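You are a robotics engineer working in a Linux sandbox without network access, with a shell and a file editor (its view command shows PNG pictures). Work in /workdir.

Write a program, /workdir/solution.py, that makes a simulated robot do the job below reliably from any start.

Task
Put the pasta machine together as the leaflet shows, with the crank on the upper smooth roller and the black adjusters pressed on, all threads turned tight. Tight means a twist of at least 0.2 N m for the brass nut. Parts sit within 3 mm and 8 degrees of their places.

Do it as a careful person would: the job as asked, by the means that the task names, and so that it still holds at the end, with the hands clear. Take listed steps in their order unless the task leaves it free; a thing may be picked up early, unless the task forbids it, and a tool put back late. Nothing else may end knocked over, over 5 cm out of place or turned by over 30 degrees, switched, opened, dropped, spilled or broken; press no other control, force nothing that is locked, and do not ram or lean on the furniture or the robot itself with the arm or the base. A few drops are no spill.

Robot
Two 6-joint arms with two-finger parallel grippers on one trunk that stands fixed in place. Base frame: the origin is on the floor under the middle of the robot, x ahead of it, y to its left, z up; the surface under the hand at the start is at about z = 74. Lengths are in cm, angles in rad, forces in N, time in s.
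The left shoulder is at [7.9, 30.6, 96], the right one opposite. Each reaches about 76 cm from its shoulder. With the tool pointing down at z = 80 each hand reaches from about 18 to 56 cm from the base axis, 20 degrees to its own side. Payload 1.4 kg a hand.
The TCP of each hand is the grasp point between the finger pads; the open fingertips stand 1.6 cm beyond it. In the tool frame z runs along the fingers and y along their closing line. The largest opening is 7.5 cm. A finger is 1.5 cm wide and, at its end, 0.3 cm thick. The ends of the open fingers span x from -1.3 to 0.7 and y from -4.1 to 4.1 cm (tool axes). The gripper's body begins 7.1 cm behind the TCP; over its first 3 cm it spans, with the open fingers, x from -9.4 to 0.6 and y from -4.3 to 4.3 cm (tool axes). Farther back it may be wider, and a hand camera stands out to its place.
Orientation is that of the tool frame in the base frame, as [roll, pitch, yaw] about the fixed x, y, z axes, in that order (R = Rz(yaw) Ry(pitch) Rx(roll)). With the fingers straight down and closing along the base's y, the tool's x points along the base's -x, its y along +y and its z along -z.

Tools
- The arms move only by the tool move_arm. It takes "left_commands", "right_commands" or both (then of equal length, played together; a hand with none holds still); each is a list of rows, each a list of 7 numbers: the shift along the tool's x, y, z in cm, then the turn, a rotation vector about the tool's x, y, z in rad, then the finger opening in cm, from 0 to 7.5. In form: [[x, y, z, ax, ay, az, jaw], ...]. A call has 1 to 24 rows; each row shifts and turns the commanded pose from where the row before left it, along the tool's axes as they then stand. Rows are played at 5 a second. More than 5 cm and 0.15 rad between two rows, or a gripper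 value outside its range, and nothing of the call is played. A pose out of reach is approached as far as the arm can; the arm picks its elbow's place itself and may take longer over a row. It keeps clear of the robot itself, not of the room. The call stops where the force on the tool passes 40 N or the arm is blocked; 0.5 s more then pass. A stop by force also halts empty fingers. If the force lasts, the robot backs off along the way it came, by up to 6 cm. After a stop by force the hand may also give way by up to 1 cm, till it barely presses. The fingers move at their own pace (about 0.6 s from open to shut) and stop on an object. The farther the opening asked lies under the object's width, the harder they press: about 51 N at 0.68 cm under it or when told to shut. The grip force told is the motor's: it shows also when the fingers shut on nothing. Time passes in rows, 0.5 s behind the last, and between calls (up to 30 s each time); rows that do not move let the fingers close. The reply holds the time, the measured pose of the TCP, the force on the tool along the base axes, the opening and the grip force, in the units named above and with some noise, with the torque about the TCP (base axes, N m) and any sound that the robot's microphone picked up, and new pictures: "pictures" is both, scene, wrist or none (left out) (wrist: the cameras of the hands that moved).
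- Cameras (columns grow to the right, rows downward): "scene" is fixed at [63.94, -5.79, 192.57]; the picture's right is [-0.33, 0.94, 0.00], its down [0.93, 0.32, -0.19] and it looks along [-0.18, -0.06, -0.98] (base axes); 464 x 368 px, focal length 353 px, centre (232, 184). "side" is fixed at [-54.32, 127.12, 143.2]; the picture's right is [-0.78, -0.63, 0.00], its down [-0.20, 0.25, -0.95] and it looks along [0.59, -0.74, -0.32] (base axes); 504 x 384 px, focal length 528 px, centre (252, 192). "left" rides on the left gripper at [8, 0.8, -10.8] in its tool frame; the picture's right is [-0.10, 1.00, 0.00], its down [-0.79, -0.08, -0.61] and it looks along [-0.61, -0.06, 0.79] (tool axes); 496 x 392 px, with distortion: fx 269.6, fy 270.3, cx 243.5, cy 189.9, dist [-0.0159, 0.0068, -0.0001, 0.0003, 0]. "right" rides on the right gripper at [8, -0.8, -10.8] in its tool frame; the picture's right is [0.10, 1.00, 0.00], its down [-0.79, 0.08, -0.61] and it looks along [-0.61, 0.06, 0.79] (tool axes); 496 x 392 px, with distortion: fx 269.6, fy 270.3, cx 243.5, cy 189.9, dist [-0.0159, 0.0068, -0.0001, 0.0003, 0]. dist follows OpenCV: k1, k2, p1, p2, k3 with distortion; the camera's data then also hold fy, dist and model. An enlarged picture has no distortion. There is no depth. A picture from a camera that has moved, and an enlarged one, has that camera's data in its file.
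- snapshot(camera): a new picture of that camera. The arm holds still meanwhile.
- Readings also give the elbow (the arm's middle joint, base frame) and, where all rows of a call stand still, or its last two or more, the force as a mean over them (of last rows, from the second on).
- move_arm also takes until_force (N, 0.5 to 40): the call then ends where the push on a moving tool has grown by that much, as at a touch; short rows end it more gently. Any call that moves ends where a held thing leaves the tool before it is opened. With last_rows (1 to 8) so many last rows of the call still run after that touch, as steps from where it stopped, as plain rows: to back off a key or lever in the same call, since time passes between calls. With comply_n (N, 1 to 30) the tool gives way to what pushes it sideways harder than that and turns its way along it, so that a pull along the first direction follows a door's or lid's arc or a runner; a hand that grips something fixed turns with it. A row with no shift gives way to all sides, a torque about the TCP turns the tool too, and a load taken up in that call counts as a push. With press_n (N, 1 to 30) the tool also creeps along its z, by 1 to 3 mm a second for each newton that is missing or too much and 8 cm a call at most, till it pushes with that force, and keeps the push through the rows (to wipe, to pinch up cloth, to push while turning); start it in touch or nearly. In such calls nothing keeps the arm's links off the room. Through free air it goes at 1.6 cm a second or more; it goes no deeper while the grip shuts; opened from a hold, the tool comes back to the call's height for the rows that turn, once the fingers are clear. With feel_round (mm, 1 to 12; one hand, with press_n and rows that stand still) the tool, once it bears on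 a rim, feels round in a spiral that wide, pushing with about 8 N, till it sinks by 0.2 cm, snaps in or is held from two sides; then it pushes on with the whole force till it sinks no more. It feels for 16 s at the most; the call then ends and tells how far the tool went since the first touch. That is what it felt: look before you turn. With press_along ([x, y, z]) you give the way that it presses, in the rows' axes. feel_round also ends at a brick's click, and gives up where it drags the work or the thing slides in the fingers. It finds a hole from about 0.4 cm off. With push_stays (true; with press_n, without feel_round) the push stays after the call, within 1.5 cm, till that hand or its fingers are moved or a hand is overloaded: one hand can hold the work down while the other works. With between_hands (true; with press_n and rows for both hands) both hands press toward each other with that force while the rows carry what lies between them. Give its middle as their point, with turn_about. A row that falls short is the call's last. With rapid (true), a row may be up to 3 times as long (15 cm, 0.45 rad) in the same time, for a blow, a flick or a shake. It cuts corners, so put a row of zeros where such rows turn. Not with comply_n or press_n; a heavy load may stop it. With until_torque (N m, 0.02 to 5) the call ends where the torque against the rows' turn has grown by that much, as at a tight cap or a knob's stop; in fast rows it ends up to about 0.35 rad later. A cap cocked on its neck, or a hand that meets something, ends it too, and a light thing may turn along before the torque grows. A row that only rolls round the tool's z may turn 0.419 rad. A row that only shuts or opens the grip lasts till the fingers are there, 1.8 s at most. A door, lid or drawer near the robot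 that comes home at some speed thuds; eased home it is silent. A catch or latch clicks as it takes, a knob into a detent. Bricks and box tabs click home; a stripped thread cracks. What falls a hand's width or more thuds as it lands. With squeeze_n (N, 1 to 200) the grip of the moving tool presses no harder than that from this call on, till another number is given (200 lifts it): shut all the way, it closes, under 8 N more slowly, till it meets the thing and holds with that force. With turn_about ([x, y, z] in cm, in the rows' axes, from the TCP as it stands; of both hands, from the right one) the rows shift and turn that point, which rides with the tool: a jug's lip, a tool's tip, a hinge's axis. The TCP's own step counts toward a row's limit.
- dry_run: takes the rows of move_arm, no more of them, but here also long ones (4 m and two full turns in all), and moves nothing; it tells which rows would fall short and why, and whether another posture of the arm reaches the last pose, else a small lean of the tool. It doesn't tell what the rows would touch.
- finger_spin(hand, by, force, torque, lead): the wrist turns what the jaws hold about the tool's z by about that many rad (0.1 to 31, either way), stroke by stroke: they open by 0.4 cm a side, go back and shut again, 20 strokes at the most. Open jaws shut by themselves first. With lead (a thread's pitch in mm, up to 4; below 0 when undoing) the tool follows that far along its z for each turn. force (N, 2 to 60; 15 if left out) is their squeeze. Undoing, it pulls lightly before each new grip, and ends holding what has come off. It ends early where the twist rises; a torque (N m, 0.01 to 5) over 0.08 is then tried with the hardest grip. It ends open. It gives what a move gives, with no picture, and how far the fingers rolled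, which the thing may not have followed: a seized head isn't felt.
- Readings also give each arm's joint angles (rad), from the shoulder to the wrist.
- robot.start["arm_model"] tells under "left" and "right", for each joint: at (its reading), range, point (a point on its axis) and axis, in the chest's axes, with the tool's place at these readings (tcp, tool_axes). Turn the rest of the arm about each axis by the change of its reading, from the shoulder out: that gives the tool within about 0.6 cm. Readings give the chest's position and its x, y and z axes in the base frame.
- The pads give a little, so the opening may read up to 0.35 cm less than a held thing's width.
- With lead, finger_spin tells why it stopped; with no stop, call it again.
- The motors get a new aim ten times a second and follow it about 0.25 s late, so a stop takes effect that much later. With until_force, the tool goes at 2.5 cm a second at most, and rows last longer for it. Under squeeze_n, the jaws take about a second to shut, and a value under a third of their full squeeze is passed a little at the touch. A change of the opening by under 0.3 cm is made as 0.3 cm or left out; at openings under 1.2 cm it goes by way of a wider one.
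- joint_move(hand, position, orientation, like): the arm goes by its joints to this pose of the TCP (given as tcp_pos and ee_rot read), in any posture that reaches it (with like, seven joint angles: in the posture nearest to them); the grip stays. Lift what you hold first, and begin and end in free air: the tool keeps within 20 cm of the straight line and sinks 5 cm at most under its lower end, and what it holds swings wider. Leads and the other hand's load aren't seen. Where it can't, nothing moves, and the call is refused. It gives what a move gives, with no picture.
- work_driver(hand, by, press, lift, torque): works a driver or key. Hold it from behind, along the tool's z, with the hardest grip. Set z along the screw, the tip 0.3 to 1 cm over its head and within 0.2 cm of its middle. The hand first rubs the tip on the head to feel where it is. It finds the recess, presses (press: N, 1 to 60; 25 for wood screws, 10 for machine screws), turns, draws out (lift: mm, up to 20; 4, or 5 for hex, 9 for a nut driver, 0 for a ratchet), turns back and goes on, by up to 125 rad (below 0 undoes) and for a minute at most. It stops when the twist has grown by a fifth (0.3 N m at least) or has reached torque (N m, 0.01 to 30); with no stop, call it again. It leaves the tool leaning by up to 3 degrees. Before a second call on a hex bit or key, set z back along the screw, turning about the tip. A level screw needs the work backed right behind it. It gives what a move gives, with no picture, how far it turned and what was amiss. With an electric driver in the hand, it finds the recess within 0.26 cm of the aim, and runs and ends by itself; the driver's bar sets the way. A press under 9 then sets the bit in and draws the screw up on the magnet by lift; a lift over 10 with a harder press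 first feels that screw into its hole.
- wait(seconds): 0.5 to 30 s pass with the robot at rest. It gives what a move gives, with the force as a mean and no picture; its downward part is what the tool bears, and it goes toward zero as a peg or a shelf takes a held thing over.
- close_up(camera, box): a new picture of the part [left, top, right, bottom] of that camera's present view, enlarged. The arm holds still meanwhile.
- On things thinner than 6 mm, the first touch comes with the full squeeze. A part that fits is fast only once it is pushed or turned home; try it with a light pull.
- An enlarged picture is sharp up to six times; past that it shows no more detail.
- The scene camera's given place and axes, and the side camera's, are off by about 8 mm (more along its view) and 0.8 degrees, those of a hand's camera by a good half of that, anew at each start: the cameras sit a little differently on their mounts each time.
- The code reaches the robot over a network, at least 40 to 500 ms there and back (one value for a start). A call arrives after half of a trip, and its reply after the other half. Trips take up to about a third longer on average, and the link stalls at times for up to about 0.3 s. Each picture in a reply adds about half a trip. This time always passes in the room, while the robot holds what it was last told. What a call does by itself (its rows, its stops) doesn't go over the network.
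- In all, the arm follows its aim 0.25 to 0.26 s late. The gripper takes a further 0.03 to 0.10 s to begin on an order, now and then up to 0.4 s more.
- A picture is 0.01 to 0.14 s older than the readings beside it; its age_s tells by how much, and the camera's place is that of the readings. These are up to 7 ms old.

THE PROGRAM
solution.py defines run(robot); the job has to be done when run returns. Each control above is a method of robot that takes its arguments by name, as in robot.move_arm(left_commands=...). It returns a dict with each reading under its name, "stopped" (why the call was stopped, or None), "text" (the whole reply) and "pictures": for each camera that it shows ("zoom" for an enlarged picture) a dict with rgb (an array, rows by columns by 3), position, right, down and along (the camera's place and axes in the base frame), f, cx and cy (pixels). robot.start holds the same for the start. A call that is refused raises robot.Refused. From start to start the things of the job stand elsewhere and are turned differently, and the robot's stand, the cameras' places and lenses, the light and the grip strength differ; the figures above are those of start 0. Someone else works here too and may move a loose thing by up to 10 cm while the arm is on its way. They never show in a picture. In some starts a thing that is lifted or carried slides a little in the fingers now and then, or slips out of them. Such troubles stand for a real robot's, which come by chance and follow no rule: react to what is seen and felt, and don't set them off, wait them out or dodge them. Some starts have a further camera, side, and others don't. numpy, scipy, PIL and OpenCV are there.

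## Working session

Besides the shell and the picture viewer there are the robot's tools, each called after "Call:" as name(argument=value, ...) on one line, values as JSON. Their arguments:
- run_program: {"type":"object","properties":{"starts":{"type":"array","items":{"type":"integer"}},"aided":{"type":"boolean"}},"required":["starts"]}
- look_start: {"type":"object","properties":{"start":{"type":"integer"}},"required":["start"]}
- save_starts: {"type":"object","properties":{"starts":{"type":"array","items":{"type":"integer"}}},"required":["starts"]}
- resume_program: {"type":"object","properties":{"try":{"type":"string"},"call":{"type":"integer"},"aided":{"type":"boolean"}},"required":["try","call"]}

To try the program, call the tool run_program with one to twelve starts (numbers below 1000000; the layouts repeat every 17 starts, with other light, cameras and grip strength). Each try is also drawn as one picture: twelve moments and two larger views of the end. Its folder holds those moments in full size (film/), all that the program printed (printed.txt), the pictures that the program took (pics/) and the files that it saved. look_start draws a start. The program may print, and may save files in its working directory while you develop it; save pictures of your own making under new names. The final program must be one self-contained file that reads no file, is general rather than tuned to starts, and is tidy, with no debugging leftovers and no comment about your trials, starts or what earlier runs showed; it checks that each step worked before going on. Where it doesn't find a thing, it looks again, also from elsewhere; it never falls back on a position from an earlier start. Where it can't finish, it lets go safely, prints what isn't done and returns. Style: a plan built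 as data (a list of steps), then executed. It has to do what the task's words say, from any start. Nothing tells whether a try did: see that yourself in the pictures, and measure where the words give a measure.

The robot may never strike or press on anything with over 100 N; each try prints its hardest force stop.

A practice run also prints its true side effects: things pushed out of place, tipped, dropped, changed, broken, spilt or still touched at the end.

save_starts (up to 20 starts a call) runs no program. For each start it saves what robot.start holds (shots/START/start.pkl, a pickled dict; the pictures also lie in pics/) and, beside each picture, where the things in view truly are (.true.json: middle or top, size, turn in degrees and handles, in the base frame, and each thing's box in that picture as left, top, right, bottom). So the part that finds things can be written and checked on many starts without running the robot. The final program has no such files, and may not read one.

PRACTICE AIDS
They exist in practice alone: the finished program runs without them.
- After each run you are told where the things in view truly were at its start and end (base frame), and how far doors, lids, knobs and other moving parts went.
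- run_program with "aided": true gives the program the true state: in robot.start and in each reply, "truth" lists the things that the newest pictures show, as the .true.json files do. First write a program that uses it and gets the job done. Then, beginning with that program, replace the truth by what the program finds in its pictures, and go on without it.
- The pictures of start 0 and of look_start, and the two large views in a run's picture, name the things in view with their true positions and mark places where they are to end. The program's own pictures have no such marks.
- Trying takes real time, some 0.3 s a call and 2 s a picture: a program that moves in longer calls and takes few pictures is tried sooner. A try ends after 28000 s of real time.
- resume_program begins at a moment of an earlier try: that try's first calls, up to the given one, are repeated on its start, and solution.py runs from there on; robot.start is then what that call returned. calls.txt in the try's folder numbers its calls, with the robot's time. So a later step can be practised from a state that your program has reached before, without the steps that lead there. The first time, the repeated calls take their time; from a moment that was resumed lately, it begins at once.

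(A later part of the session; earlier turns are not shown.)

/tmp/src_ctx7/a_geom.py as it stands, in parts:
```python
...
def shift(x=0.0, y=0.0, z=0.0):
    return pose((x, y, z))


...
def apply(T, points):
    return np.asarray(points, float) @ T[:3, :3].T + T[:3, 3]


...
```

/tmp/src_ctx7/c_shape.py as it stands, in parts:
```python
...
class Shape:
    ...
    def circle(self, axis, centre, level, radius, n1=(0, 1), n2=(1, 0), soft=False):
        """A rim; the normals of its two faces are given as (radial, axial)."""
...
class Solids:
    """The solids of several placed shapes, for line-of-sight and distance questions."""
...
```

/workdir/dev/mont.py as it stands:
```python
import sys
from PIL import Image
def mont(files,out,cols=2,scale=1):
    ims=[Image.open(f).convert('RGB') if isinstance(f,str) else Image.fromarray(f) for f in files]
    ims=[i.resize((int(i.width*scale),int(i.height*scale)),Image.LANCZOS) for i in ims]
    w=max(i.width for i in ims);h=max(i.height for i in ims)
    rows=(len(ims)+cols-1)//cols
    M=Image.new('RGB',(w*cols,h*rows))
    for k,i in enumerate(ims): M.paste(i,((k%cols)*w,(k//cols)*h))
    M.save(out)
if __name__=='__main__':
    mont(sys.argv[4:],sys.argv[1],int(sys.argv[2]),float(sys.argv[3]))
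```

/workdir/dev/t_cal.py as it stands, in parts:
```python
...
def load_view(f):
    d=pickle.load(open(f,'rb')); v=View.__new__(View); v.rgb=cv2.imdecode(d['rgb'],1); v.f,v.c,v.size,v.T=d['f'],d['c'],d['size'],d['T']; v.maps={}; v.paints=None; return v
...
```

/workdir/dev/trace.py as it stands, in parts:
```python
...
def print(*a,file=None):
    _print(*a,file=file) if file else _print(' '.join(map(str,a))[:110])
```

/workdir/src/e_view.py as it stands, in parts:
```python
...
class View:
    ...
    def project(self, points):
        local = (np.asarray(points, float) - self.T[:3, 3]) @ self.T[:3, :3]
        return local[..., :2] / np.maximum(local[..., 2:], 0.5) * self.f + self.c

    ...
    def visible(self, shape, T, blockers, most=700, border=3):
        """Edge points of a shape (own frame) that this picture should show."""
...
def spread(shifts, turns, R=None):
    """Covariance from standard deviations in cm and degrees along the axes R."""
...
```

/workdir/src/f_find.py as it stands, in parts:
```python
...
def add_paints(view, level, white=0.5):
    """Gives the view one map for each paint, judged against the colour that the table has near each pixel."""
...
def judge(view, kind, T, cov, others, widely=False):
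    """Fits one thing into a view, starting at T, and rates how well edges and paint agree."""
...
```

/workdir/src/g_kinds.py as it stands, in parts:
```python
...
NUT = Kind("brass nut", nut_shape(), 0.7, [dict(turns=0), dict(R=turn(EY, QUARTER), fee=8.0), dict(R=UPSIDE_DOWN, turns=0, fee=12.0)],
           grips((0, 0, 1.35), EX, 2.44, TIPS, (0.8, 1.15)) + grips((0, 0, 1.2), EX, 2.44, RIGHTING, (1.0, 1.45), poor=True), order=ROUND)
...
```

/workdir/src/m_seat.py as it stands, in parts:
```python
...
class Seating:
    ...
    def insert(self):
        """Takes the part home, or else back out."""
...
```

```bash
cd /workdir; ls runs/041_start53/ov | grep -E "^050[0-9]"; ls runs/041_start55/ov | grep -E "^085[0-9]"; python3 dev/mont.py /tmp/m.png 4 1.0 runs/041_start57/ov/0082_brass_nut.jpg runs/041_start57/ov/0084_brass_nut.jpg runs/041_start53/ov/0507_*.jpg runs/041_start55/ov/0852_*.jpg; sed -n 44,52p runs/041_start57/log.txt | cut -c1-250; cat src/f_find.py
```

```text
0503_machine.jpg
0503_machine.pkl
0504_measure.jpg
0504_measure.pkl
0507_brass_nut.jpg
0507_brass_nut.pkl
0852_adjuster.jpg
0852_adjuster.pkl
c76 p32 t150 put slide block [ 0.06  0.08 -0.29]
c82 p33 t167 rivals [(np.float64(0.5), np.float64(1.0), 0.0, 0), (np.float64(0.5), np.float64(1.0), 0.0, 0), (np.float64(0.4), np.float64(1.0), 0.0, 1), (np.float64(0.37), np.float64(1.0), 0.0, 1), (np.float64(0.62), np.float64(1.0), 0.0, 2)]
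c82 p33 t167 thing brass nut score 0.62 [-0.36  0.28 -0.11] turn 179.9 [44.74 -8.93 74.84]
c82 p33 t167 pick right brass nut off 2.55 179.9 room -29.18 margin -1.64
c84 p34 t172 rivals [(np.float64(0.49), np.float64(1.0), 0.0, 2), (np.float64(0.5), np.float64(1.0), 0.0, 0), (np.float64(0.34), np.float64(1.0), 0.0, 1), (np.float64(0.32), np.float64(1.0), 0.0, 1), (np.float64(0.49), np.float64(1.0), 0.0, 2)]
c84 p34 t172 thing brass nut score 0.49 [ 0.04 -0.42 -0.02] turn 0.0 [44.77 -9.35 74.82]
c84 p34 t172 TROUBLE the brass nut is not where it was 
c87 p34 t182 TEXT ['right hand out of reach, approached as far as the arm can: row 12 (row 12: the arm would meet the other arm; short by 3.4 cm and 0.087 rad)'] None
c102 p48 t182 sight None support 0.85 seen 881 strain 0.1 [-0.02 -0.01 -0.04] [ 0.01 -0.02  0.  ]
# ---------------------------------------------------------------- finding things by paint and edges

def stitch(whole, tiles):
    """One large picture from enlarged tiles, each brought to the brightness of the whole."""
    zoom = tiles[0]["f"] / whole["f"]
    size = tuple(int(n * zoom) for n in whole["rgb"].shape[1::-1])
    cx, cy = whole["cx"] * zoom, whole["cy"] * zoom
    grow = np.array([[zoom, 0, (zoom - 1) / 2], [0, zoom, (zoom - 1) / 2]])
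    coarse = cv2.warpAffine(whole["rgb"], grow, size, flags=cv2.INTER_CUBIC)
    out = coarse.copy()
    for tile in tiles:
        place = np.array([[1, 0, cx - tile["cx"]], [0, 1, cy - tile["cy"]]])
        under = cv2.warpAffine(coarse, place, tile["rgb"].shape[1::-1], flags=cv2.WARP_INVERSE_MAP)
        gain = np.median((under[::4, ::4] + 1.0) / (tile["rgb"][::4, ::4] + 1.0), axis=(0, 1))
        cv2.warpAffine(np.clip(tile["rgb"] * gain, 0, 255).astype(np.uint8), place, size, out, cv2.INTER_LINEAR, cv2.BORDER_TRANSPARENT)
    return dict(tiles[0], rgb=out, cx=cx, cy=cy)


def add_paints(view, level, white=0.5):
    """Gives the view one map for each paint, judged against the colour that the table has near each pixel."""
    shrink = max(2.0, view.size[0] / 200)
    small = np.log(cv2.resize(view.rgb, None, fx=1 / shrink, fy=1 / shrink, interpolation=cv2.INTER_AREA).astype(np.float32) + 4)
    hue = small[..., ::2] - small[..., 1:2]
    green = hue[(hue.max(2) < -0.03) & (hue.sum(2) < -0.18) & (small[..., 1] > 3.2)]
    typical = np.median(green, 0) if len(green) > 50 else np.array([-0.2, -0.16])
    weight = cv2.erode((np.linalg.norm(hue - typical, axis=2) < 0.11).astype(np.float32), np.ones((3, 3)))
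    sigma = min(40.0, 4.5 * view.scale(view.on_level(view.size / 2, level)) / shrink)
    for _ in range(2):
        overall = (small * weight[..., None]).sum((0, 1)) / max(weight.sum(), 1)
        field = cv2.GaussianBlur((small - overall) * weight[..., None], (0, 0), sigma)
        field = overall + field / (cv2.GaussianBlur(weight, (0, 0), sigma)[..., None] + 1e-3)
        rest = small - field
        weight = ((np.linalg.norm(rest[..., ::2] - rest[..., 1:2], axis=2) < 0.1) & (np.abs(rest[..., 1]) < 0.3)).astype(np.float32)
    r, g, b = (np.log(cv2.GaussianBlur(view.rgb[..., k].astype(np.float32), (0, 0), 1.0) + 4)
               - cv2.resize(np.ascontiguousarray(field[..., k], np.float32), tuple(view.size)) for k in range(3))
    light, red, blue = (r + g + b) / 3, r - g, b - g
    rise = lambda x, low, high: np.clip((x - low) / (high - low), 0, 1)
    near = lambda x, y, radius: rise(np.hypot(red - x, blue - y), 1.5 * radius, 0.7 * radius)
    neutral, glare = near(0.2, 0.16, 0.13), rise(view.rgb.min(2).astype(np.float32), 235, 250)
    view.paints = np.zeros((7, *light.shape), np.uint8)
    view.paints[TABLE] = 255 * near(0, 0, 0.1)
    view.paints[STEEL] = 255 * np.maximum(neutral * rise(light, -0.25, 0.15), glare)
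    view.paints[WHITE] = 255 * np.maximum(neutral * rise(light, white - 0.15, white + 0.15), glare)
    view.paints[BLACK] = 255 * near(0.2, 0.18, 0.16) * rise(light, 0.05, -0.3)
    brass = rise(red, 0.1, 0.2) * rise(red, 0.7, 0.55) * rise(blue, -0.05, -0.2)
    dazzling = rise(view.rgb[..., 1].astype(np.float32), 215, 235) * rise(cv2.blur(brass, (2 * round(sigma * shrink / 4) + 1,) * 2), 0.03, 0.07)
    view.paints[BRASS] = 255 * np.maximum(brass, dazzling)
    view.paints[RED] = 255 * rise(red, 0.55, 0.72)
    view.paints[WOOD] = 255 * near(0.42, 0.04, 0.14)
    return view


def paint_match(view, shape, T, shifts=((0, 0),), blockers=None):
    """Share of the shape's spots that show their paint, for each pixel shift."""
    points, paints = apply(T, shape.spots), shape.paints
    weights = 1 / np.sqrt(np.bincount(paints)[paints])
    whole = weights.sum()
    if blockers is not None:
        shown = ~blockers.hidden(view.T[:3, 3], points) & view.inside(view.project(points), 0)
        points, paints, weights = points[shown], paints[shown], weights[shown]
    x, y = np.moveaxis(np.clip(np.round(view.project(points)[:, None] + shifts), 0, view.size - 1).astype(int), 2, 0)
    return weights @ view.paints[paints[:, None], y, x] / 255 / max(weights.sum(), 0.5 * whole)


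class Sighting:
    """A pose at which a picture seems to show a thing of some kind."""

    def __init__(self, kind, T, cov, score, paint=1.0):
        self.kind, self.T, self.cov, self.score, self.paint = kind, T, cov, score, paint
        self.centre = apply(T, kind.shape.centre)


def reversed_pose(T, centre):
    return nudge(T, np.array([0, 0, 0, 0, 0, math.pi]), centre)


def locate(view, shape, T, cov, centre, others, widely=True):
    """The best fit of one shape among others that may hide it, given a prior round T."""
    hiding, bodies = [Body(s, P, matched=False) for s, P in others], []
    for start in [T] + (scatter(view, shape, T, cov, centre, others) if widely else []):
        body = Body(shape, Unknown(T, cov, centre))
        body.where.T = start
        fit([(view, None)], [body] + hiding, (9, 6, 4, 3, 2) if start is T else (5, 4, 3, 2))
        bodies.append(body)
    return max(bodies, key=lambda body: body.support - 0.003 * body.where.strain)


def judge(view, kind, T, cov, others, widely=False):
    """Fits one thing into a view, starting at T, and rates how well edges and paint agree."""
    shape = kind.shape
    middle = apply(T, shape.centre)
    part = view.crop(middle, 1.4 * shape.radius + 1.5 + 1.5 * widely, max(14.0 + 12 * widely, 90 / shape.radius))
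    near = [(s, P) for s, P in others if np.linalg.norm(apply(P, s.centre) - middle) < s.radius + shape.radius + 12]
    body = locate(part, shape, T, cov, middle, near, widely)
    paint = paint_match(part, shape, body.T, blockers=Solids(near))[0]
    shown = body.seen / max(1, len(part.visible(shape, body.T, Solids([(shape, body.T)]))))
    score = body.support * min(1.0, 0.2 + 0.35 * widely + paint) * min(1.0, 0.5 + shown) - 0.002 * body.where.strain
    return Sighting(kind, body.T, body.where.cov, score, paint)


def sweep(view, kind, rests, middle, level, reach):
    """The likeliest poses round a point over all headings and ways of resting, best first."""
    shape = kind.shape
    part = view.crop(middle, shape.radius * 1.2 + reach, max(3.0, min(12.0, 40 / shape.radius)))
    scale, found = part.scale(middle), []
    blur = 3 if shape.radius * scale > 30 else 2
    for number, rest in rests:
        count = max(1, round(rest.turns * min(10.0, shape.radius * scale / (1.4 * blur))))
        for yaw in np.arange(count) * rest.turns / count:
            T = turn(EZ, yaw) @ rest.T
            centre = apply(T, shape.centre) + (0, 0, level)
            T = moved(T, part.on_level(part.project(middle), centre[2]) - centre + (0, 0, level))
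            edges = shape.contour(apply(inv(T), part.T[:3, 3]))
            edges = edges[np.linspace(0, len(edges) - 1, 90).astype(int)]
            shifts, score = part.slide(*part.normals(apply(T, edges[:, :3]), edges[:, 3:] @ T[:3, :3].T), int(reach * scale) + blur, blur)
            score = score * (0.2 + paint_match(part, shape, T, shifts))
            k = score.argmax()
            step = part.on_level(part.project(middle) + shifts[k], centre[2]) - part.on_level(part.project(middle), centre[2])
            found.append((score[k], number, yaw, moved(T, step)))
    found.sort(key=lambda item: -item[0])
    kept = []
    for item in found:
        if all(item[1] != other[1] or abs(wrap(item[2] - other[2])) > 0.4 for other in kept) and item[0] > 0.75 * found[0][0]:
            kept.append(item)
    return [(score, number, T) for score, number, _, T in kept]


def erase(view, placed):
    """Takes the paints of known things out of a view, so that nothing else is made of them."""
    for shape, T in placed:
        covered = cv2.dilate(view.mask([(shape, T)]).astype(np.uint8), np.ones((3, 3))) > 0
        for paint in {*shape.paints, *([WHITE] if STEEL in shape.paints else [])}:
            view.paints[paint][covered] = 0


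def search(view, kind, level, others, wanted, allowed, on_table, every_rest=False):
    """Up to `wanted` sightings of a kind among the pixels that `allowed` marks."""
    shape, view = kind.shape, copy.copy(view)
    view.paints = view.paints.copy()
    shrink = max(1.0, view.scale(view.on_level(view.size / 2, level)) / 5)
    small = lambda image: cv2.resize(image, None, fx=1 / shrink, fy=1 / shrink, interpolation=cv2.INTER_AREA)
    grown = lambda mask: cv2.dilate(small(mask.astype(np.uint8) * 255), np.ones((3, 3))) > 0
    paint = small(view.paints[shape.paints[0]]) / 255 * small(allowed.astype(np.uint8))
    paint[grown(view.mask((s, T) for s, T in others if s.paints[0] != WOOD))] = 0
    rests = list(enumerate(kind.rests if every_rest else kind.rests[:1]))
    found = []
    for _ in range(2 * wanted + 14):
        density = cv2.GaussianBlur(paint, (0, 0), 4 * kind.girth)
        y, x = np.unravel_index(density.argmax(), density.shape)
        if density[y, x] < 0.22 or sum(s.score > 0.7 for s in found) >= wanted:
            break
        middle = view.on_level((np.array([x, y]) + 0.5) * shrink, level + apply(kind.rests[0].T, shape.centre)[2])
        around = others + [(shape, s.T) for s in found if s.score > 0.6]
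        guesses = [g for g in sweep(view, kind, rests, middle, level, max(1.2, 0.85 * shape.radius))[:2 + len(rests)] if g[0] > 0.3]
        tries = [judge(view, kind, T, kind.rests[n].spread(T, 1.5), around) for _, n, T in guesses]
        best = max(tries, key=lambda s: s.score, default=None)
        if best is not None and kind.rest_of(best.T).turns > 4:
            back = reversed_pose(best.T, best.centre)
            best = max(best, judge(view, kind, back, kind.rest_of(back).spread(back, 1.0), around), key=lambda s: s.score)
        cv2.circle(paint, (int(x), int(y)), round(5 * max(1.5, 0.4 * shape.radius)), 0, -1)
        if best is not None and best.score > 0.4 and on_table(best.centre):
            found.append(best)
            if best.score > 0.6:
                paint[grown(view.mask([(shape, best.T)]))] = 0
            if best.score > 0.68:
                erase(view, [(shape, best.T)])
    kept = []
    for sighting in sorted(found, key=lambda s: -s.score):
        taken = Solids([(s, T) for s, T in others if s.paints[0] != WOOD] + [(shape, s.T) for s in kept])
        if np.mean(taken.distance(apply(sighting.T, shape.spots)) < 0) < 0.3:
            kept.append(sighting)
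    return kept[:wanted]
```

View /tmp/m.png

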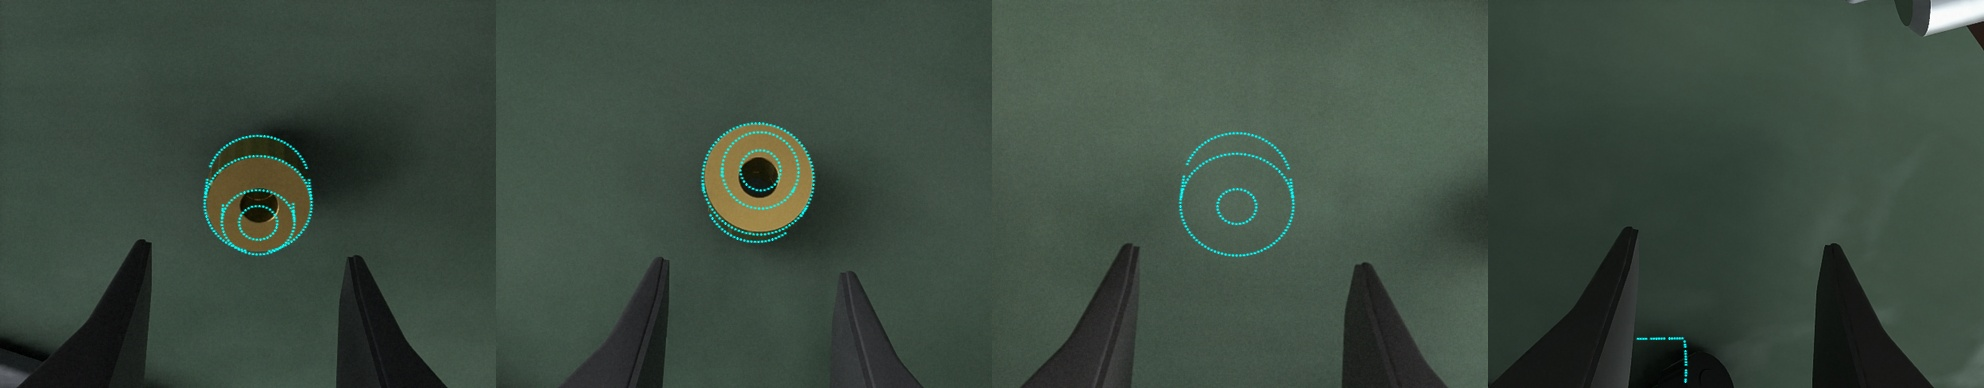

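```bash
cd /workdir; cat src/e_view.py; sed -n 1,60p dev/t_cal.py; grep -n "def snap" -A22 dev/trace.py; grep -n "def nut_shape" -A8 src/d_parts.py
```

```text
# ---------------------------------------------------------------- pictures and edge matching

def camera_pose(picture):
    axes = np.array([picture["right"], picture["down"], picture["along"]], float).T
    return pose(picture["position"], Rotation.from_matrix(axes).as_matrix())


def nudge(T, step, centre=None):
    """The pose turned by step[3:] about a centre and shifted by step[:3], both along the outer axes."""
    centre = T[:3, 3] if centre is None else centre
    R = rot(step[3:])
    return pose(centre + R @ (T[:3, 3] - centre) + step[:3], R @ T[:3, :3])


def offset_of(T, reference, centre=None):
    """The step that nudges the reference into T."""
    centre = reference[:3, 3] if centre is None else centre
    return np.concatenate([apply(T @ inv(reference), centre) - centre, rotvec(T[:3, :3] @ reference[:3, :3].T)])


class View:
    """One picture as a pinhole image, with the camera's pose as it is believed to be."""

    BINS = 12

    def __init__(self, picture, T=None):
        self.rgb = np.ascontiguousarray(picture["rgb"][:, :, :3])
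        self.f = np.array([picture["f"], picture.get("fy", picture["f"])], float)
        self.c = np.array([picture["cx"], picture["cy"]], float) - 0.5
        if np.any(picture.get("dist", 0)):
            K = np.array([[self.f[0], 0, self.c[0]], [0, self.f[1], self.c[1]], [0, 0, 1]])
            self.rgb = cv2.undistort(self.rgb, K, np.array(picture["dist"], float))
        self.size = np.array(self.rgb.shape[1::-1])
        self.stated = camera_pose(picture)
        self.T = self.stated if T is None else T
        self.maps, self.paints = {}, None

    @property
    def tones(self):
        if "tones" not in self.maps:
            r, g, b = cv2.split(np.log(cv2.GaussianBlur(self.rgb.astype(np.float32), (0, 0), 0.8) + 14))
            self.maps["tones"] = cv2.merge([(r + g + b) / 3, 1.3 * (r - g), 0.7 * ((r + g) / 2 - b)])
        return self.maps["tones"]

    def crop(self, point, radius, most=math.inf):
        """The part of the picture round a point, shrunk to at most `most` pixels per cm."""
        scale, middle = self.scale(point), self.project(point)
        low = np.clip(np.round(middle - radius * scale), 0, self.size - 16).astype(int)
        high = np.clip(np.round(middle + radius * scale), low + 16, self.size).astype(int)
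        part = copy.copy(self)
        part.size = np.maximum(np.round((high - low) * min(1.0, most / scale)), 8).astype(int)
        factor = part.size / (high - low)
        cut = lambda image: cv2.resize(image[low[1]:high[1], low[0]:high[0]], tuple(part.size), interpolation=cv2.INTER_AREA)
        part.rgb, part.maps = cut(self.rgb), {}
        part.paints = None if self.paints is None else np.array([cut(layer) for layer in self.paints])
        part.f, part.c = self.f * factor, (self.c - low + 0.5) * factor - 0.5
        return part

    def project(self, points):
        local = (np.asarray(points, float) - self.T[:3, 3]) @ self.T[:3, :3]
        return local[..., :2] / np.maximum(local[..., 2:], 0.5) * self.f + self.c

    def inside(self, pixels, border=3):
        return ((pixels > border) & (pixels < self.size - 1 - border)).all(-1)

    def rays(self, pixels):
        flat = (np.asarray(pixels, float) - self.c) / self.f
        return np.concatenate([flat, np.ones_like(flat[..., :1])], -1) @ self.T[:3, :3].T

    def on_level(self, pixels, z):
        rays = self.rays(pixels)
        return self.T[:3, 3] + rays * ((z - self.T[2, 3]) / rays[..., 2:])

    def scale(self, point):
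        """Pixels per cm at a point."""
        return self.f[0] / max(1.0, (point - self.T[:3, 3]) @ self.T[:3, 2])

    def mask(self, placed):
        out = np.zeros(self.size[::-1], np.uint8)
        for shape, T in placed:
            for hull in shape.hulls:
                pixels = np.clip(self.project(apply(T, hull)), -2000, 2000)
                cv2.fillConvexPoly(out, cv2.convexHull(np.round(pixels * 8).astype(np.int32)), 1, cv2.LINE_8, 3)
        return out > 0

    def visible(self, shape, T, blockers, most=700, border=3):
        """Edge points of a shape (own frame) that this picture should show."""
        edges = shape.contour(apply(inv(T), self.T[:3, 3]))
        points = apply(T, edges[:, :3])
        pixels = self.project(points)
        run = np.linalg.norm(self.project(points + 0.1 * edges[:, 3:] @ T[:3, :3].T) - pixels, axis=1) * 10
        keep = self.inside(pixels, border) & ((points - self.T[:3, 3]) @ self.T[:3, 2] > 2)
        share = np.minimum(1, run * shape.spacing / 3.0) * keep
        share *= min(1.0, 1.6 * most / max(share.sum(), 1))
        keep = np.diff(np.floor(np.cumsum(share)), prepend=0) > 0
        edges, points = edges[keep], points[keep]
        return edges[~blockers.hidden(self.T[:3, 3], points)]

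    def normals(self, points, directions):
        pixels = self.project(points)
        along = unit(self.project(points + 0.02 * directions) - pixels)
        return pixels, along[:, ::-1] * (-1, 1)

    def edge_profile(self, pixels, normals, reach):
        """Edge strength across each point at whole-pixel steps from -reach to reach."""
        steps = np.arange(-reach - 1, reach + 2)
        along = normals[:, ::-1] * (1, -1)
        line = pixels[:, None] + steps[None, :, None] * normals[:, None]
        side = [cv2.remap(self.tones, (line + k * along[:, None]).astype(np.float32), None, cv2.INTER_LINEAR,
                          borderMode=cv2.BORDER_REPLICATE) for k in (-1.5, 0, 1.5)]
        mean = sum(side) / 3
        across = np.linalg.norm(mean[:, 2:] - mean[:, :-2], axis=2) / 2
        lengthwise = np.linalg.norm(side[2] - side[0], axis=2)[:, 1:-1] / 3
        return np.maximum(across - 0.8 * lengthwise, 0)

    def match(self, pixels, normals, reach):
        """For each point the offset to the likeliest edge across it, and how clear that edge is (0..1)."""
        strength = self.edge_profile(pixels, normals, reach + 1)
        before, here, after = strength[:, :-2], strength[:, 1:-1], strength[:, 2:]
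        place = np.arange(-reach, reach + 1) + np.clip(0.5 * (before - after) / np.minimum(before - 2 * here + after, -1e-6), -0.5, 0.5)
        clear = np.maximum(here - 0.008, 0) * (here >= before) * (here > after)
        clear = clear / (clear + 0.035)
        best = np.argmax(clear * np.exp(-1.5 * (place / reach) ** 2), 1)
        rows = np.arange(len(pixels))
        return place[rows, best], clear[rows, best]

    def response(self, blur):
        """Per edge direction, how near each pixel is to a clear edge of that direction."""
        if "raw" not in self.maps:
            gx, gy = (cv2.Sobel(self.tones, cv2.CV_32F, *d, ksize=3) / 8 for d in ((1, 0), (0, 1)))
            xx, yy, xy = (gx * gx).sum(2), (gy * gy).sum(2), (gx * gy).sum(2)
            angle = 0.5 * np.arctan2(2 * xy, xx - yy)
            size = np.sqrt(np.hypot(xx - yy, 2 * xy))
            size = np.maximum(size - 0.008, 0) * (size > 0.6 * cv2.dilate(size, np.ones((3, 3))))
            size = size / (size + 0.035)
            self.maps["raw"] = [(size * np.maximum(np.cos(2 * (angle - k * math.pi / self.BINS)), 0) ** 3).astype(np.float32)
                                for k in range(self.BINS)]
        if blur not in self.maps:
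            disc = cv2.getStructuringElement(cv2.MORPH_ELLIPSE, (2 * blur - 1, 2 * blur - 1))
            self.maps[blur] = np.stack([cv2.GaussianBlur(cv2.dilate(m, disc), (0, 0), 0.5 * blur) for m in self.maps["raw"]])
        return self.maps[blur]

    def bins(self, normals):
        return np.round(np.arctan2(normals[:, 1], normals[:, 0]) * self.BINS / math.pi).astype(int) % self.BINS

    def slide(self, pixels, normals, reach, blur):
        """Mean edge response of a point set for every shift within reach: the shifts and their scores."""
        steps = np.arange(-(reach // blur), reach // blur + 1) * blur
        x, y = (np.clip(np.round(pixels[:, k]).astype(int)[:, None] + steps, 0, self.size[k] - 1) for k in (0, 1))
        score = self.response(blur)[self.bins(normals)[:, None, None], y[:, :, None], x[:, None, :]].mean(0)
        return np.stack(np.meshgrid(steps, steps), -1).reshape(-1, 2), score.ravel()


class Unknown:
    """A pose to be estimated: its prior mean and information about a centre, and the present estimate."""

    def __init__(self, T, cov, centre=None):
        self.prior, self.T = T, T
        self.centre = T[:3, 3].copy() if centre is None else np.array(centre, float)
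        self.cov = np.array(cov, float)
        self.info = np.linalg.inv(self.cov)

    @property
    def offset(self):
        return offset_of(self.T, self.prior, self.centre)

    @property
    def strain(self):
        return self.offset @ self.info @ self.offset

    @property
    def pivot(self):
        return apply(self.T @ inv(self.prior), self.centre)


def spread(shifts, turns, R=None):
    """Covariance from standard deviations in cm and degrees along the axes R."""
    cov = np.diag(np.concatenate([np.broadcast_to(shifts, 3), np.broadcast_to(turns, 3) * DEG]) ** 2)
    if R is None:
        return cov
    axes = np.kron(np.eye(2), R[:3, :3])
    return axes @ cov @ axes.T


class Body:
    """A shape in a fit. Its pose is an Unknown (or fixed), possibly given relative to a carrier Unknown."""

    def __init__(self, shape, where, carrier=None, matched=True):
        self.shape, self.where, self.carrier, self.matched = shape, where, carrier, matched
        self.support, self.seen = 0.0, 0

    @property
    def T(self):
        own = self.where.T if isinstance(self.where, Unknown) else self.where
        return own if self.carrier is None else self.carrier.T @ own


def edge_rows(view, camera, body, edges, reach, columns):
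    """Residuals (pixels), clearness and Jacobian of one body's edge points in one view."""
    T = body.T
    points = apply(T, edges[:, :3])
    pixels, normals = view.normals(points, edges[:, 3:] @ T[:3, :3].T)
    residual, clear = view.match(pixels, normals, reach)
    local = (points - view.T[:3, 3]) @ view.T[:3, :3]
    g = normals * view.f / local[:, 2:]
    g = np.hstack([g, -(g * local[:, :2]).sum(1, keepdims=True) / local[:, 2:]]) @ view.T[:3, :3].T
    J = np.zeros((len(points), 6 * len(columns)))

    def add(unknown, gradient, at):
        if unknown in columns:
            k = 6 * columns.index(unknown)
            J[:, k:k + 6] += np.hstack([gradient, np.cross(at - unknown.pivot, gradient)])

    add(camera, -g, points)
    add(body.carrier, g, points)
    outer = np.eye(4) if body.carrier is None else body.carrier.T
    if isinstance(body.where, Unknown):
        add(body.where, g @ outer[:3, :3], apply(inv(outer), points))
    return residual, clear * view.inside(pixels, 1), J


def fit(views, bodies, reaches=(8, 5, 3, 3, 2)):
    """Moves the unknown poses till the bodies' edges lie on the pictures' edges.

    views holds (view, camera): camera is the Unknown that carries the view, or None for a known one."""
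    columns = []
    for unknown in [c for _, c in views] + [b.where for b in bodies] + [b.carrier for b in bodies]:
        if isinstance(unknown, Unknown) and unknown not in columns:
            columns.append(unknown)
    mounts = [None if camera is None else inv(camera.T) @ view.T for view, camera in views]
    prior = np.zeros((6 * len(columns),) * 2)
    for k, unknown in enumerate(columns):
        prior[6 * k:6 * k + 6, 6 * k:6 * k + 6] = unknown.info
    H, pairs = prior, []
    for turn_number, reach in enumerate(reaches):
        if turn_number % 2 == 0:
            blockers = Solids((b.shape, b.T) for b in bodies)
            pairs = [(v, c, b, v.visible(b.shape, b.T, blockers)) for v, c in views for b in bodies if b.matched]
            pairs = [p for p in pairs if len(p[3])]
        if not pairs:
            break
        rows = [edge_rows(v, c, b, e, reach, columns) for v, c, b, e in pairs]
        residual, clear, J = (np.concatenate(part) for part in zip(*rows))
        noise = np.concatenate([np.full(len(e), 1.5 + 0.06 * v.scale(apply(b.T, b.shape.centre))) for v, _, b, e in pairs])
        offsets = np.concatenate([unknown.offset for unknown in columns])
        step = np.zeros(len(offsets))
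        for width in (1.0, 0.6, 0.4):
            weight = clear / (1 + ((residual - J @ step) / max(0.8, width * reach * 0.6)) ** 2) ** 2 / noise ** 2
            H = prior + J.T @ (J * weight[:, None])
            step = np.linalg.solve(H, J.T @ (weight * residual) - prior @ offsets)
        for k, unknown in enumerate(columns):
            unknown.T = nudge(unknown.T, step[6 * k:6 * k + 6], unknown.pivot)
        for (view, camera), mount in zip(views, mounts):
            if camera is not None:
                view.T = camera.T @ mount
    cov = np.linalg.inv(H)
    for k, unknown in enumerate(columns):
        unknown.cov = cov[6 * k:6 * k + 6, 6 * k:6 * k + 6]
    for body in bodies:
        agree = []
        for view, camera, b, edges in pairs:
            if b is body:
                width = 1.0 + 0.025 * view.scale(apply(b.T, b.shape.centre))
                residual, clear, _ = edge_rows(view, camera, b, edges, math.ceil(1.5 * width), [])
                agree.append(np.minimum(1, 2 * clear) * np.exp(-0.5 * (residual / width) ** 2))
        body.seen = sum(map(len, agree))
        body.support = float(np.concatenate(agree).mean()) if agree else 0.0
    return columns, cov


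def breed(view, points, directions, cov, centre, unseen, count):
    """Unlike nudges of edge points, drawn from a prior and bred by how well they agree with the picture; the best first."""
    bins = view.bins(view.normals(points, directions)[1])
    unseen = np.pad(unseen[1:-1, 1:-1], 1, constant_values=True)
    random, root = np.random.default_rng(0), np.linalg.cholesky(cov)
    draws = np.vstack([np.zeros(6), 1.2 * random.standard_normal((2500, 6))])
    for blur, stir in ((6, 0.3), (4, 0.15), (3, 0.08), (2, 0)):
        steps = draws @ root.T
        turned = (points - centre) @ Rotation.from_rotvec(steps[:, 3:]).as_matrix().transpose(0, 2, 1)
        pixels = view.project(turned + (centre + steps[:, :3])[:, None])
        x, y = np.moveaxis(np.clip(np.round(pixels), 0, view.size - 1).astype(int), 2, 0)
        score = np.where(unseen[y, x], 0.35, view.response(blur)[bins, y, x]).mean(1) - 0.003 * (draws ** 2).sum(1)
        order, kept = np.argsort(-score)[:300], []
        while len(order) and len(kept) < (24 if stir else count):
            kept.append(order[0])
            order = order[np.linalg.norm(pixels[order, ::4] - pixels[order[0], ::4], axis=2).max(1) > 2.5 * blur]
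        draws = np.repeat(draws[kept], 50, 0) + stir * random.standard_normal((50 * len(kept), 6)) * random.random((50 * len(kept), 1)) * 1.5
    return steps[kept]


def scatter(view, shape, T, cov, centre, others):
    """Poses of a shape, round T, from which a fit is worth starting."""
    edges = view.visible(shape, T, Solids([(shape, T)]), 100, -80)
    if len(edges) < 10:
        return []
    nearer = [(s, P) for s, P in others if np.linalg.norm(apply(P, s.centre) - view.T[:3, 3]) < np.linalg.norm(centre - view.T[:3, 3]) - s.radius / 3]
    return [nudge(T, step, centre) for step in breed(view, apply(T, edges[:, :3]), edges[:, 3:] @ T[:3, :3].T, cov, centre, view.mask(nearer), 6)]


def camera_starts(view, cov, marks, hiding):
    """Poses of the camera, round its present one, from which a fit of known bodies is worth starting."""
    stated, eye, blockers = view.T, view.T[:3, 3], Solids((b.shape, b.T) for b in marks + hiding)
    sets = [(b, view.visible(b.shape, b.T, blockers, 130)) for b in marks if b.matched]
    points = np.vstack([apply(b.T, e[:, :3]) for b, e in sets])
    directions = np.vstack([e[:, 3:] @ b.T[:3, :3].T for b, e in sets])
    if len(points) < 20:
        return []
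    points, directions = points[::1 + len(points) // 220], directions[::1 + len(points) // 220]
    middle, unseen = points.mean(0), view.mask((b.shape, b.T) for b in hiding if b.carrier)
    across = stated[:3, :2].T @ np.hstack([-np.eye(3), skew(middle - eye)]) * view.scale(middle)
    doubt, seeds = math.sqrt(np.linalg.eigvalsh(across @ cov @ across.T).max()), [stated]
    if doubt > 9:
        roll, ranked = math.sqrt(stated[:3, 2] @ cov[3:, 3:] @ stated[:3, 2]), []
        gain = cov @ across.T @ np.linalg.inv(across @ cov @ across.T)
        for angle in np.linspace(-2.5, 2.5, 1 + 2 * round(roll / DEG)) * roll * (roll > 0.5 * DEG):
            view.T = nudge(stated, np.concatenate([[0, 0, 0], unit(middle - eye) * angle]))
            shifts, score = view.slide(*view.normals(points, directions), int(min(3.5 * doubt + 4, 180)), 6)
            ranked.append((score.max(), nudge(view.T, gain @ shifts[score.argmax()])))
        seeds = [T for _, T in sorted(ranked, key=lambda item: -item[0])[:2]] + seeds * int(doubt < 16)
        cov = cov - (1 - (8 / doubt) ** 2) * gain @ across @ cov
    starts = []
    for view.T in seeds:
        steps = breed(view, points, directions, cov, view.T[:3, 3], unseen, 6 // len(seeds) + 1)
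        starts += [inv(nudge(np.eye(4), step, view.T[:3, 3])) @ view.T for step in steps]
    view.T = stated
    return starts


def align(view, camera, marks, hiding):
    """Moves a camera till known bodies lie on its picture; gives how well they do, and on how many points."""
    def outcome(T, reaches):
        view.T = camera.T = T
        fit([(view, camera)], marks + hiding, reaches)
        seen = sum(b.seen for b in marks)
        support = sum(b.support * b.seen for b in marks) / max(seen, 1)
        return support - 0.002 * camera.strain, support, seen, camera.T, camera.cov

    cov = camera.cov
    best = outcome(camera.prior, (7, 5, 4, 3, 2))
    if best[0] < 0.82:
        view.T = camera.T = camera.prior
        others = [outcome(T, (6, 4, 3, 3, 2)) for T in camera_starts(view, cov, marks, hiding)]
        best = max(others + [(best[0] + 0.015, *best[1:])], key=lambda item: item[0])
    _, support, seen, camera.T, camera.cov = best
    view.T = camera.T
    return support, seen
from lib import *
import lib
cv2.setNumThreads(1)
lib.record=lambda *a:None; lib.snap=lambda *a:None; lib.trace=lambda *a:None
def recs(run):
    f=open(f'../runs/{run}/rec.pkl','rb'); out=[]
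    try:
        while 1: out.append(pickle.load(f))
    except EOFError: return out
def restore(f):
    class U(pickle.Unpickler):
        def persistent_load(s,n): return None if n=='ROBOT' else eval(n)
        def find_class(s,m,n): return globals()[n] if n in globals() and not m.startswith(('numpy','copy')) else super().find_class(m,n)
    return U(open(f,'rb')).load()
def load_view(f):
    d=pickle.load(open(f,'rb')); v=View.__new__(View); v.rgb=cv2.imdecode(d['rgb'],1); v.f,v.c,v.size,v.T=d['f'],d['c'],d['size'],d['T']; v.maps={}; v.paints=None; return v
def looks(run):
    L=[l.split() for l in open(f'../runs/{run}/log.txt') if ' sight ' in l]; R=[a for a in recs(run) if a[0]=='sight']; out={}
    for l,a in zip(L,R):
        if a[1]: out[int(l[0][1:])]=a
    return out
def first_state(run): return restore(sorted(glob.glob(f'../runs/{run}/state_*.pkl'),key=lambda f:int(f.split('_')[-1][:-4]))[0])
def broad(run):
    w=first_state(run); res=[]
    for c,a in list(looks(run).items())[:12]:
        v=load_view(f'../runs/{run}/ov/{c:04d}_machine.pkl'); v.T=a[2]; arm=w.arms[a[1][0]]
        others=[(hand_shape(7.5),v.T@inv(arm.mount))]; t0=time.time()
        body=Body(BASE.shape,Unknown(np.eye(4),spread(.6,2.0),(0,0,4))); best=None
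        for T in [np.eye(4)]+scatter(v,BASE.shape,np.eye(4),spread(.5,1.8),np.array([0,0,4.]),others):
            b=Body(BASE.shape,Unknown(np.eye(4),spread(.8,2.5),(0,0,4))); b.where.T=T
            fit([(v,None)],[b]+[Body(s,P,matched=False) for s,P in others],(6,4,3,3,2))
            if best is None or b.support>best.support: best=b
        o=best.where.offset
        res.append('%.2f>%.2f(%.1f,%.1f)'%(a[4],best.support,np.linalg.norm(o[:3]),np.linalg.norm(o[3:])/DEG))
    print(run[4:],' '.join(res),'%.1fs'%(time.time()-t0),flush=True)
def replay(run):
    w=first_state(run); res=[]; t0=time.time(); log=[]
    for t in w.things: t.fell=False
    lib.trace=lambda *a: log.append(a[2].split())
    for c,a in list(looks(run).items())[:12]:
        v=load_view(f'../runs/{run}/ov/{c:04d}_machine.pkl'); arm=w.arms[a[1][0]]; arm.read,arm.torque=a[1][1:]; log.clear()
        w.sight_machine(arm,v); res.append('|'.join('%s/%.0f'%(l[1][1:],float(l[5])) for l in log))
    print(run[4:],' '.join(res),'%.0fs'%(time.time()-t0),'level %.2f'%w.level,flush=True)
if __name__=='__main__':
    for r in sys.argv[1:]: replay(r)
40:def snap(tag,view,bodies):
41-    os.makedirs('ov',exist_ok=True); im=view.rgb[:,:,::-1].copy(); bl=Solids((b.shape,b.T) for b in bodies)
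42-    for b in bodies:
43-        if b.matched:
44-            e=view.visible(b.shape,b.T,bl,250)
45-            for p in view.project(apply(b.T,e[:,:3])): cv2.circle(im,(int(p[0]*8),int(p[1]*8)),5,(255,255,0),-1,cv2.LINE_AA,3)
46-    cv2.imwrite('ov/%04d_%s.jpg'%(_N[0],tag.replace(' ','_')),im)
47-    names=_names()
48-    pickle.dump(dict(rgb=cv2.imencode('.jpg',view.rgb,[cv2.IMWRITE_JPEG_QUALITY,96,cv2.IMWRITE_JPEG_SAMPLING_FACTOR,cv2.IMWRITE_JPEG_SAMPLING_FACTOR_444])[1],f=view.f,c=view.c,size=view.size,T=view.T,
49-        bodies=[(names.get(id(b.shape)) or b.shape.solid_list,b.T,b.matched) for b in bodies]),open('ov/%04d_%s.pkl'%(_N[0],tag.replace(' ','_')),'wb'))
50-def record_view(v):
51-    w=copy.copy(v); w.maps={}; w.paints=None; d=dict(w.__dict__); d['rgb']=cv2.imencode('.jpg',v.rgb,[cv2.IMWRITE_JPEG_QUALITY,97,cv2.IMWRITE_JPEG_SAMPLING_FACTOR,cv2.IMWRITE_JPEG_SAMPLING_FACTOR_444])[1]
52-    pickle.dump(d,open('view_%d.pkl'%_N[0],'wb'))
53-_print=print
54-def print(*a,file=None):
55-    _print(*a,file=file) if file else _print(' '.join(map(str,a))[:110])
64:def nut_shape(neck=0.8, neck_r=0.8, radius=1.22, tall=1.9, bore=0.42):
65-    s = Shape(0.08).rod(2, (0, 0), 0, neck, neck_r, (True, False)).rod(2, (0, 0), neck, tall, radius)
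66-    return s.hole(2, (0, 0), tall, bore).hole(2, (0, 0), 0, bore, -1).tint(BRASS, (-0.6, 0.6), (-0.6, 0.6), 1.5).finish()
67-
68-
69-def guard_shape(deep=1.6, wide=5.8, tall=9.0, wall=0.3, grip_a=-1.32, grip_b=-0.38, grip_y=2.5, top=10.8):
70-    """Origin under the middle; open toward +x."""
71-    s = Shape(0.2).prism(2, [(-deep, -wide), (deep, -wide), (deep, wide), (-deep, wide)], 0, tall, (False, True))
72-    s.line((-deep, -wide, 0), (-deep, wide, 0), -EX, -EX)
```

```bash
cd /workdir/dev; cat > /tmp/t_nut.py <<'E'
import sys; sys.path.insert(0,'/workdir/dev')
from t_cal import *
import t_cal
ims=[]
for f in sys.argv[1:]:
    d=pickle.load(open(f,'rb')); v=load_view(f); add_paints(v,74,white=.1)
    T=d['bodies'][0][1]; c=apply(T,NUT.shape.centre); T0=shift(c[0],c[1],apply(T,NUT.shape.corners)[:,2].min())
    for sz in (.2,.6):
        s=judge(v,NUT,T0,spread((.5,.5,sz),(.4,.4,3)),[],True); print(f,sz,round(s.score,2),s.T[:3,3].round(2),T0[:3,3].round(2), v.T[:3,3].round(1))
        im=v.rgb[:,:,::-1].copy(); e=v.visible(NUT.shape,s.T,Solids([(NUT.shape,s.T)]),250)
        p=v.project(s.centre).astype(int); im=cv2.resize(im,None,fx=3,fy=3,interpolation=cv2.INTER_CUBIC)
        for q in v.project(apply(s.T,e[:,:3])): cv2.circle(im,(int((q[0]*3+1)*8),int((q[1]*3+1)*8)),8,(255,255,0),-1,cv2.LINE_AA,3)
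        ims.append(im[p[1]*3-240:p[1]*3+240,p[0]*3-240:p[0]*3+240])
cv2.imwrite('/tmp/m.png',np.hstack(ims))
E
python3 /tmp/t_nut.py ../runs/041_start57/ov/008[24]_brass_nut.pkl; grep -h "thing brass" ../runs/04*/log.txt | awk '{print $8}' | tr '\n' ' '
```

```text
../runs/041_start57/ov/0082_brass_nut.pkl 0.2 0.54 [44.86 -9.22 73.86] [44.74 -8.93 73.89] [ 48.6 -16.6  91.4]
../runs/041_start57/ov/0082_brass_nut.pkl 0.6 0.92 [44.73 -8.92 73.06] [44.74 -8.93 73.89] [ 48.6 -16.6  91.4]
../runs/041_start57/ov/0084_brass_nut.pkl 0.2 0.51 [44.62 -9.17 73.86] [44.77 -9.35 73.87] [42.7 -5.8 92.6]
../runs/041_start57/ov/0084_brass_nut.pkl 0.6 0.91 [44.8  -9.4  72.92] [44.77 -9.35 73.87] [42.7 -5.8 92.6]
0.82 0.93 0.01 0.94 0.86 0.87 0.88 0.92 0.78 0.89 0.62 0.49 
```

View /tmp/m.png

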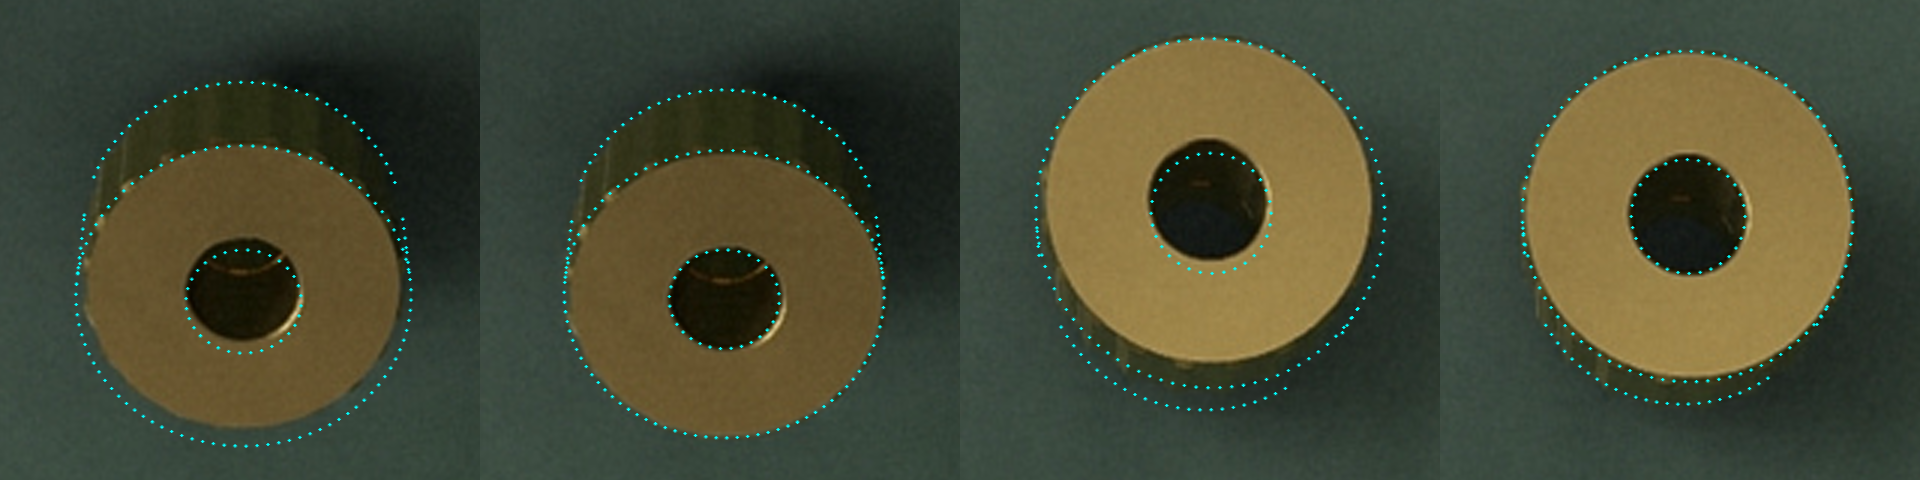

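```bash
cd /workdir; sed -n 1,44p runs/041_start57/log.txt | cut -c1-200; cd dev; python3 t_cal.py 041_start57
```

```text
c0 p0 t0 STEP find the parts
c18 p14 t9 sight None support 0.86 seen 882 strain 0.7 [ 0.91 -1.22 -0.23] [0.62 0.39 0.16]
c18 p14 t9 survey gear guard [([65.7, 6.1, 79.4], 28, np.float64(0.9))]
c18 p14 t9 survey side frame [([61.8, -22.8, 79.7], 108, np.float64(0.91)), ([59.6, -16.1, 79.7], 108, np.float64(0.89))]
c18 p14 t9 survey ribbed roller [([44.6, 38.4, 76.1], -92, np.float64(0.69)), ([31.6, 39.1, 76.1], -92, np.float64(0.61))]
c18 p14 t9 survey smooth roller [([38.2, 38.8, 75.9], -93, np.float64(0.84)), ([51.2, 38.2, 75.9], -93, np.float64(0.71))]
c18 p14 t9 survey top bar [([51.6, -36.7, 75.8], -176, np.float64(0.85)), ([59.1, -11.7, 76.0], 112, np.float64(0.83))]
c18 p14 t9 survey crank [([36.9, -6.9, 75.0], -87, np.float64(0.79))]
c18 p14 t9 survey slide block [([63.1, 34.5, 75.0], 153, np.float64(0.82)), ([33.9, 8.3, 75.0], 103, np.float64(0.79)), ([34.8, 15.9, 75.0], 70, np.float64(0.78)), ([39.8, 12.4, 75.0], 9, np.float64(0
c18 p14 t9 survey brass nut [([46.9, -24.9, 75.0], 0, np.float64(0.88)), ([45.8, -9.9, 75.0], 0, np.float64(0.83))]
c18 p14 t9 survey adjuster [([41.6, -34.4, 75.2], 108, np.float64(0.82)), ([59.5, -38.5, 75.2], -80, np.float64(0.81))]
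c18 p14 t9 survey roller rack [([41.4, 39.1, 75.5], 87, np.float64(0.77))]
c18 p14 t9 survey frame rack [([60.9, -19.9, 74.8], 108, np.float64(0.74))]
c18 p14 t9 survey bar rack [([37.8, -20.8, 74.6], 89, np.float64(0.87))]
c18 p14 t9 CHECKPOINT 1 real 22 cpu 8
c18 p14 t9 STEP learn the errors of the arms
c21 p15 t28 sight left support 0.81 seen 668 strain 3.4 [ 0.42 -0.33 -0.2 ] [0.98 2.31 1.43]
c23 p16 t34 sight left support 0.72 seen 699 strain 4.8 [0.87 0.11 0.08] [-0.43  0.84 -0.23]
c26 p17 t41 sight left support 0.79 seen 815 strain 2.4 [-0.02 -0.09  0.22] [-0.26 -0.37  0.2 ]
c28 p18 t46 sight left support 0.77 seen 867 strain 3.3 [ 0.    0.23 -0.07] [ 0.03 -0.11  0.  ]
c31 p19 t54 sight left support 0.79 seen 865 strain 3.9 [0.18 0.12 0.1 ] [-0.25 -0.11 -0.01]
c33 p20 t57 sight left support 0.79 seen 788 strain 0.8 [ 0.03 -0.02 -0.02] [0.14 0.1  0.07]
c36 p21 t66 sight right support 0.68 seen 762 strain 2.3 [-0.65 -0.57  0.42] [-0.12  2.23 -0.25]
c39 p22 t73 sight right support 0.65 seen 793 strain 2.9 [ 0.41 -0.5  -0.34] [-0.82  0.63 -0.11]
c41 p23 t77 sight right support 0.69 seen 847 strain 2.3 [-0.18  0.06  0.11] [-0.36  0.17  0.02]
c43 p24 t83 sight right support 0.61 seen 805 strain 4.4 [-0.23 -0.18 -0.15] [0.15 0.14 0.24]
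c45 p25 t86 sight right support 0.63 seen 790 strain 3.7 [ 0.03 -0.06  0.1 ] [ 0.24 -0.07  0.18]
c47 p26 t89 sight right support 0.60 seen 761 strain 1.1 [-0.04  0.04  0.01] [-0.08 -0.05  0.07]
c47 p26 t89 CHECKPOINT 2 real 68 cpu 10
c47 p26 t89 STEP bring the base within reach
c47 p26 t89 berth [43.    0.   73.98] -90.0
c50 p27 t97 rivals [(np.float64(0.46), np.float64(0.75), 0.0, 0), (np.float64(0.12), np.float64(0.0), 0.0, 0), (np.float64(0.46), np.float64(0.75), 0.0, 0), (np.float64(0.18), np.float64(0.33), 0.0, 1
c50 p27 t97 thing crank score 0.51 [-0.39 -0.35 -0.04] turn 0.5 [35.7  -6.7  74.99]
c50 p27 t97 pick right crank off 0.56 0.5 room 0.38 margin 0.81
c56 p28 t108 held crank support 0.50 seen 210 [-0.39 -0.    0.08] [1.03 6.17 2.12] width 1.84
c56 p28 t108 held crank support 0.73 seen 210 [-0.79  0.08  1.17] [ 0.55 -4.06 -0.69] width 1.84
c59 p29 t116 held crank support 0.69 seen 216 [-0.02  0.01  0.03] [-0.   -0.15 -0.19] width 1.84
c61 p29 t120 put crank [-0.29  0.29 -0.78]
c67 p30 t133 rivals [(np.float64(0.92), np.float64(1.0), 0.0, 0)]
c67 p30 t133 thing slide block score 0.92 [-0.12 -0.06  0.03] turn 2.2 [38.55 12.88 75.01]
c67 p30 t133 pick left slide block off 0.15 2.2 room 0.72 margin 1.00
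c72 p31 t141 held slide block support 0.86 seen 152 [0.01 0.03 0.05] [-0.01 -1.87  0.09] width 2.32
c74 p32 t146 held slide block support 0.89 seen 158 [0.01 0.   0.02] [ 0.02  0.55 -0.08] width 2.32
c76 p32 t150 put slide block [ 0.06  0.08 -0.29]
start57 .81/3 .86/9 .78/2 .79/1 .81/2 .78/1 .86/8 .85/4 .79/5 .84/3 .81/1 .84/2 3s level 74.08
```

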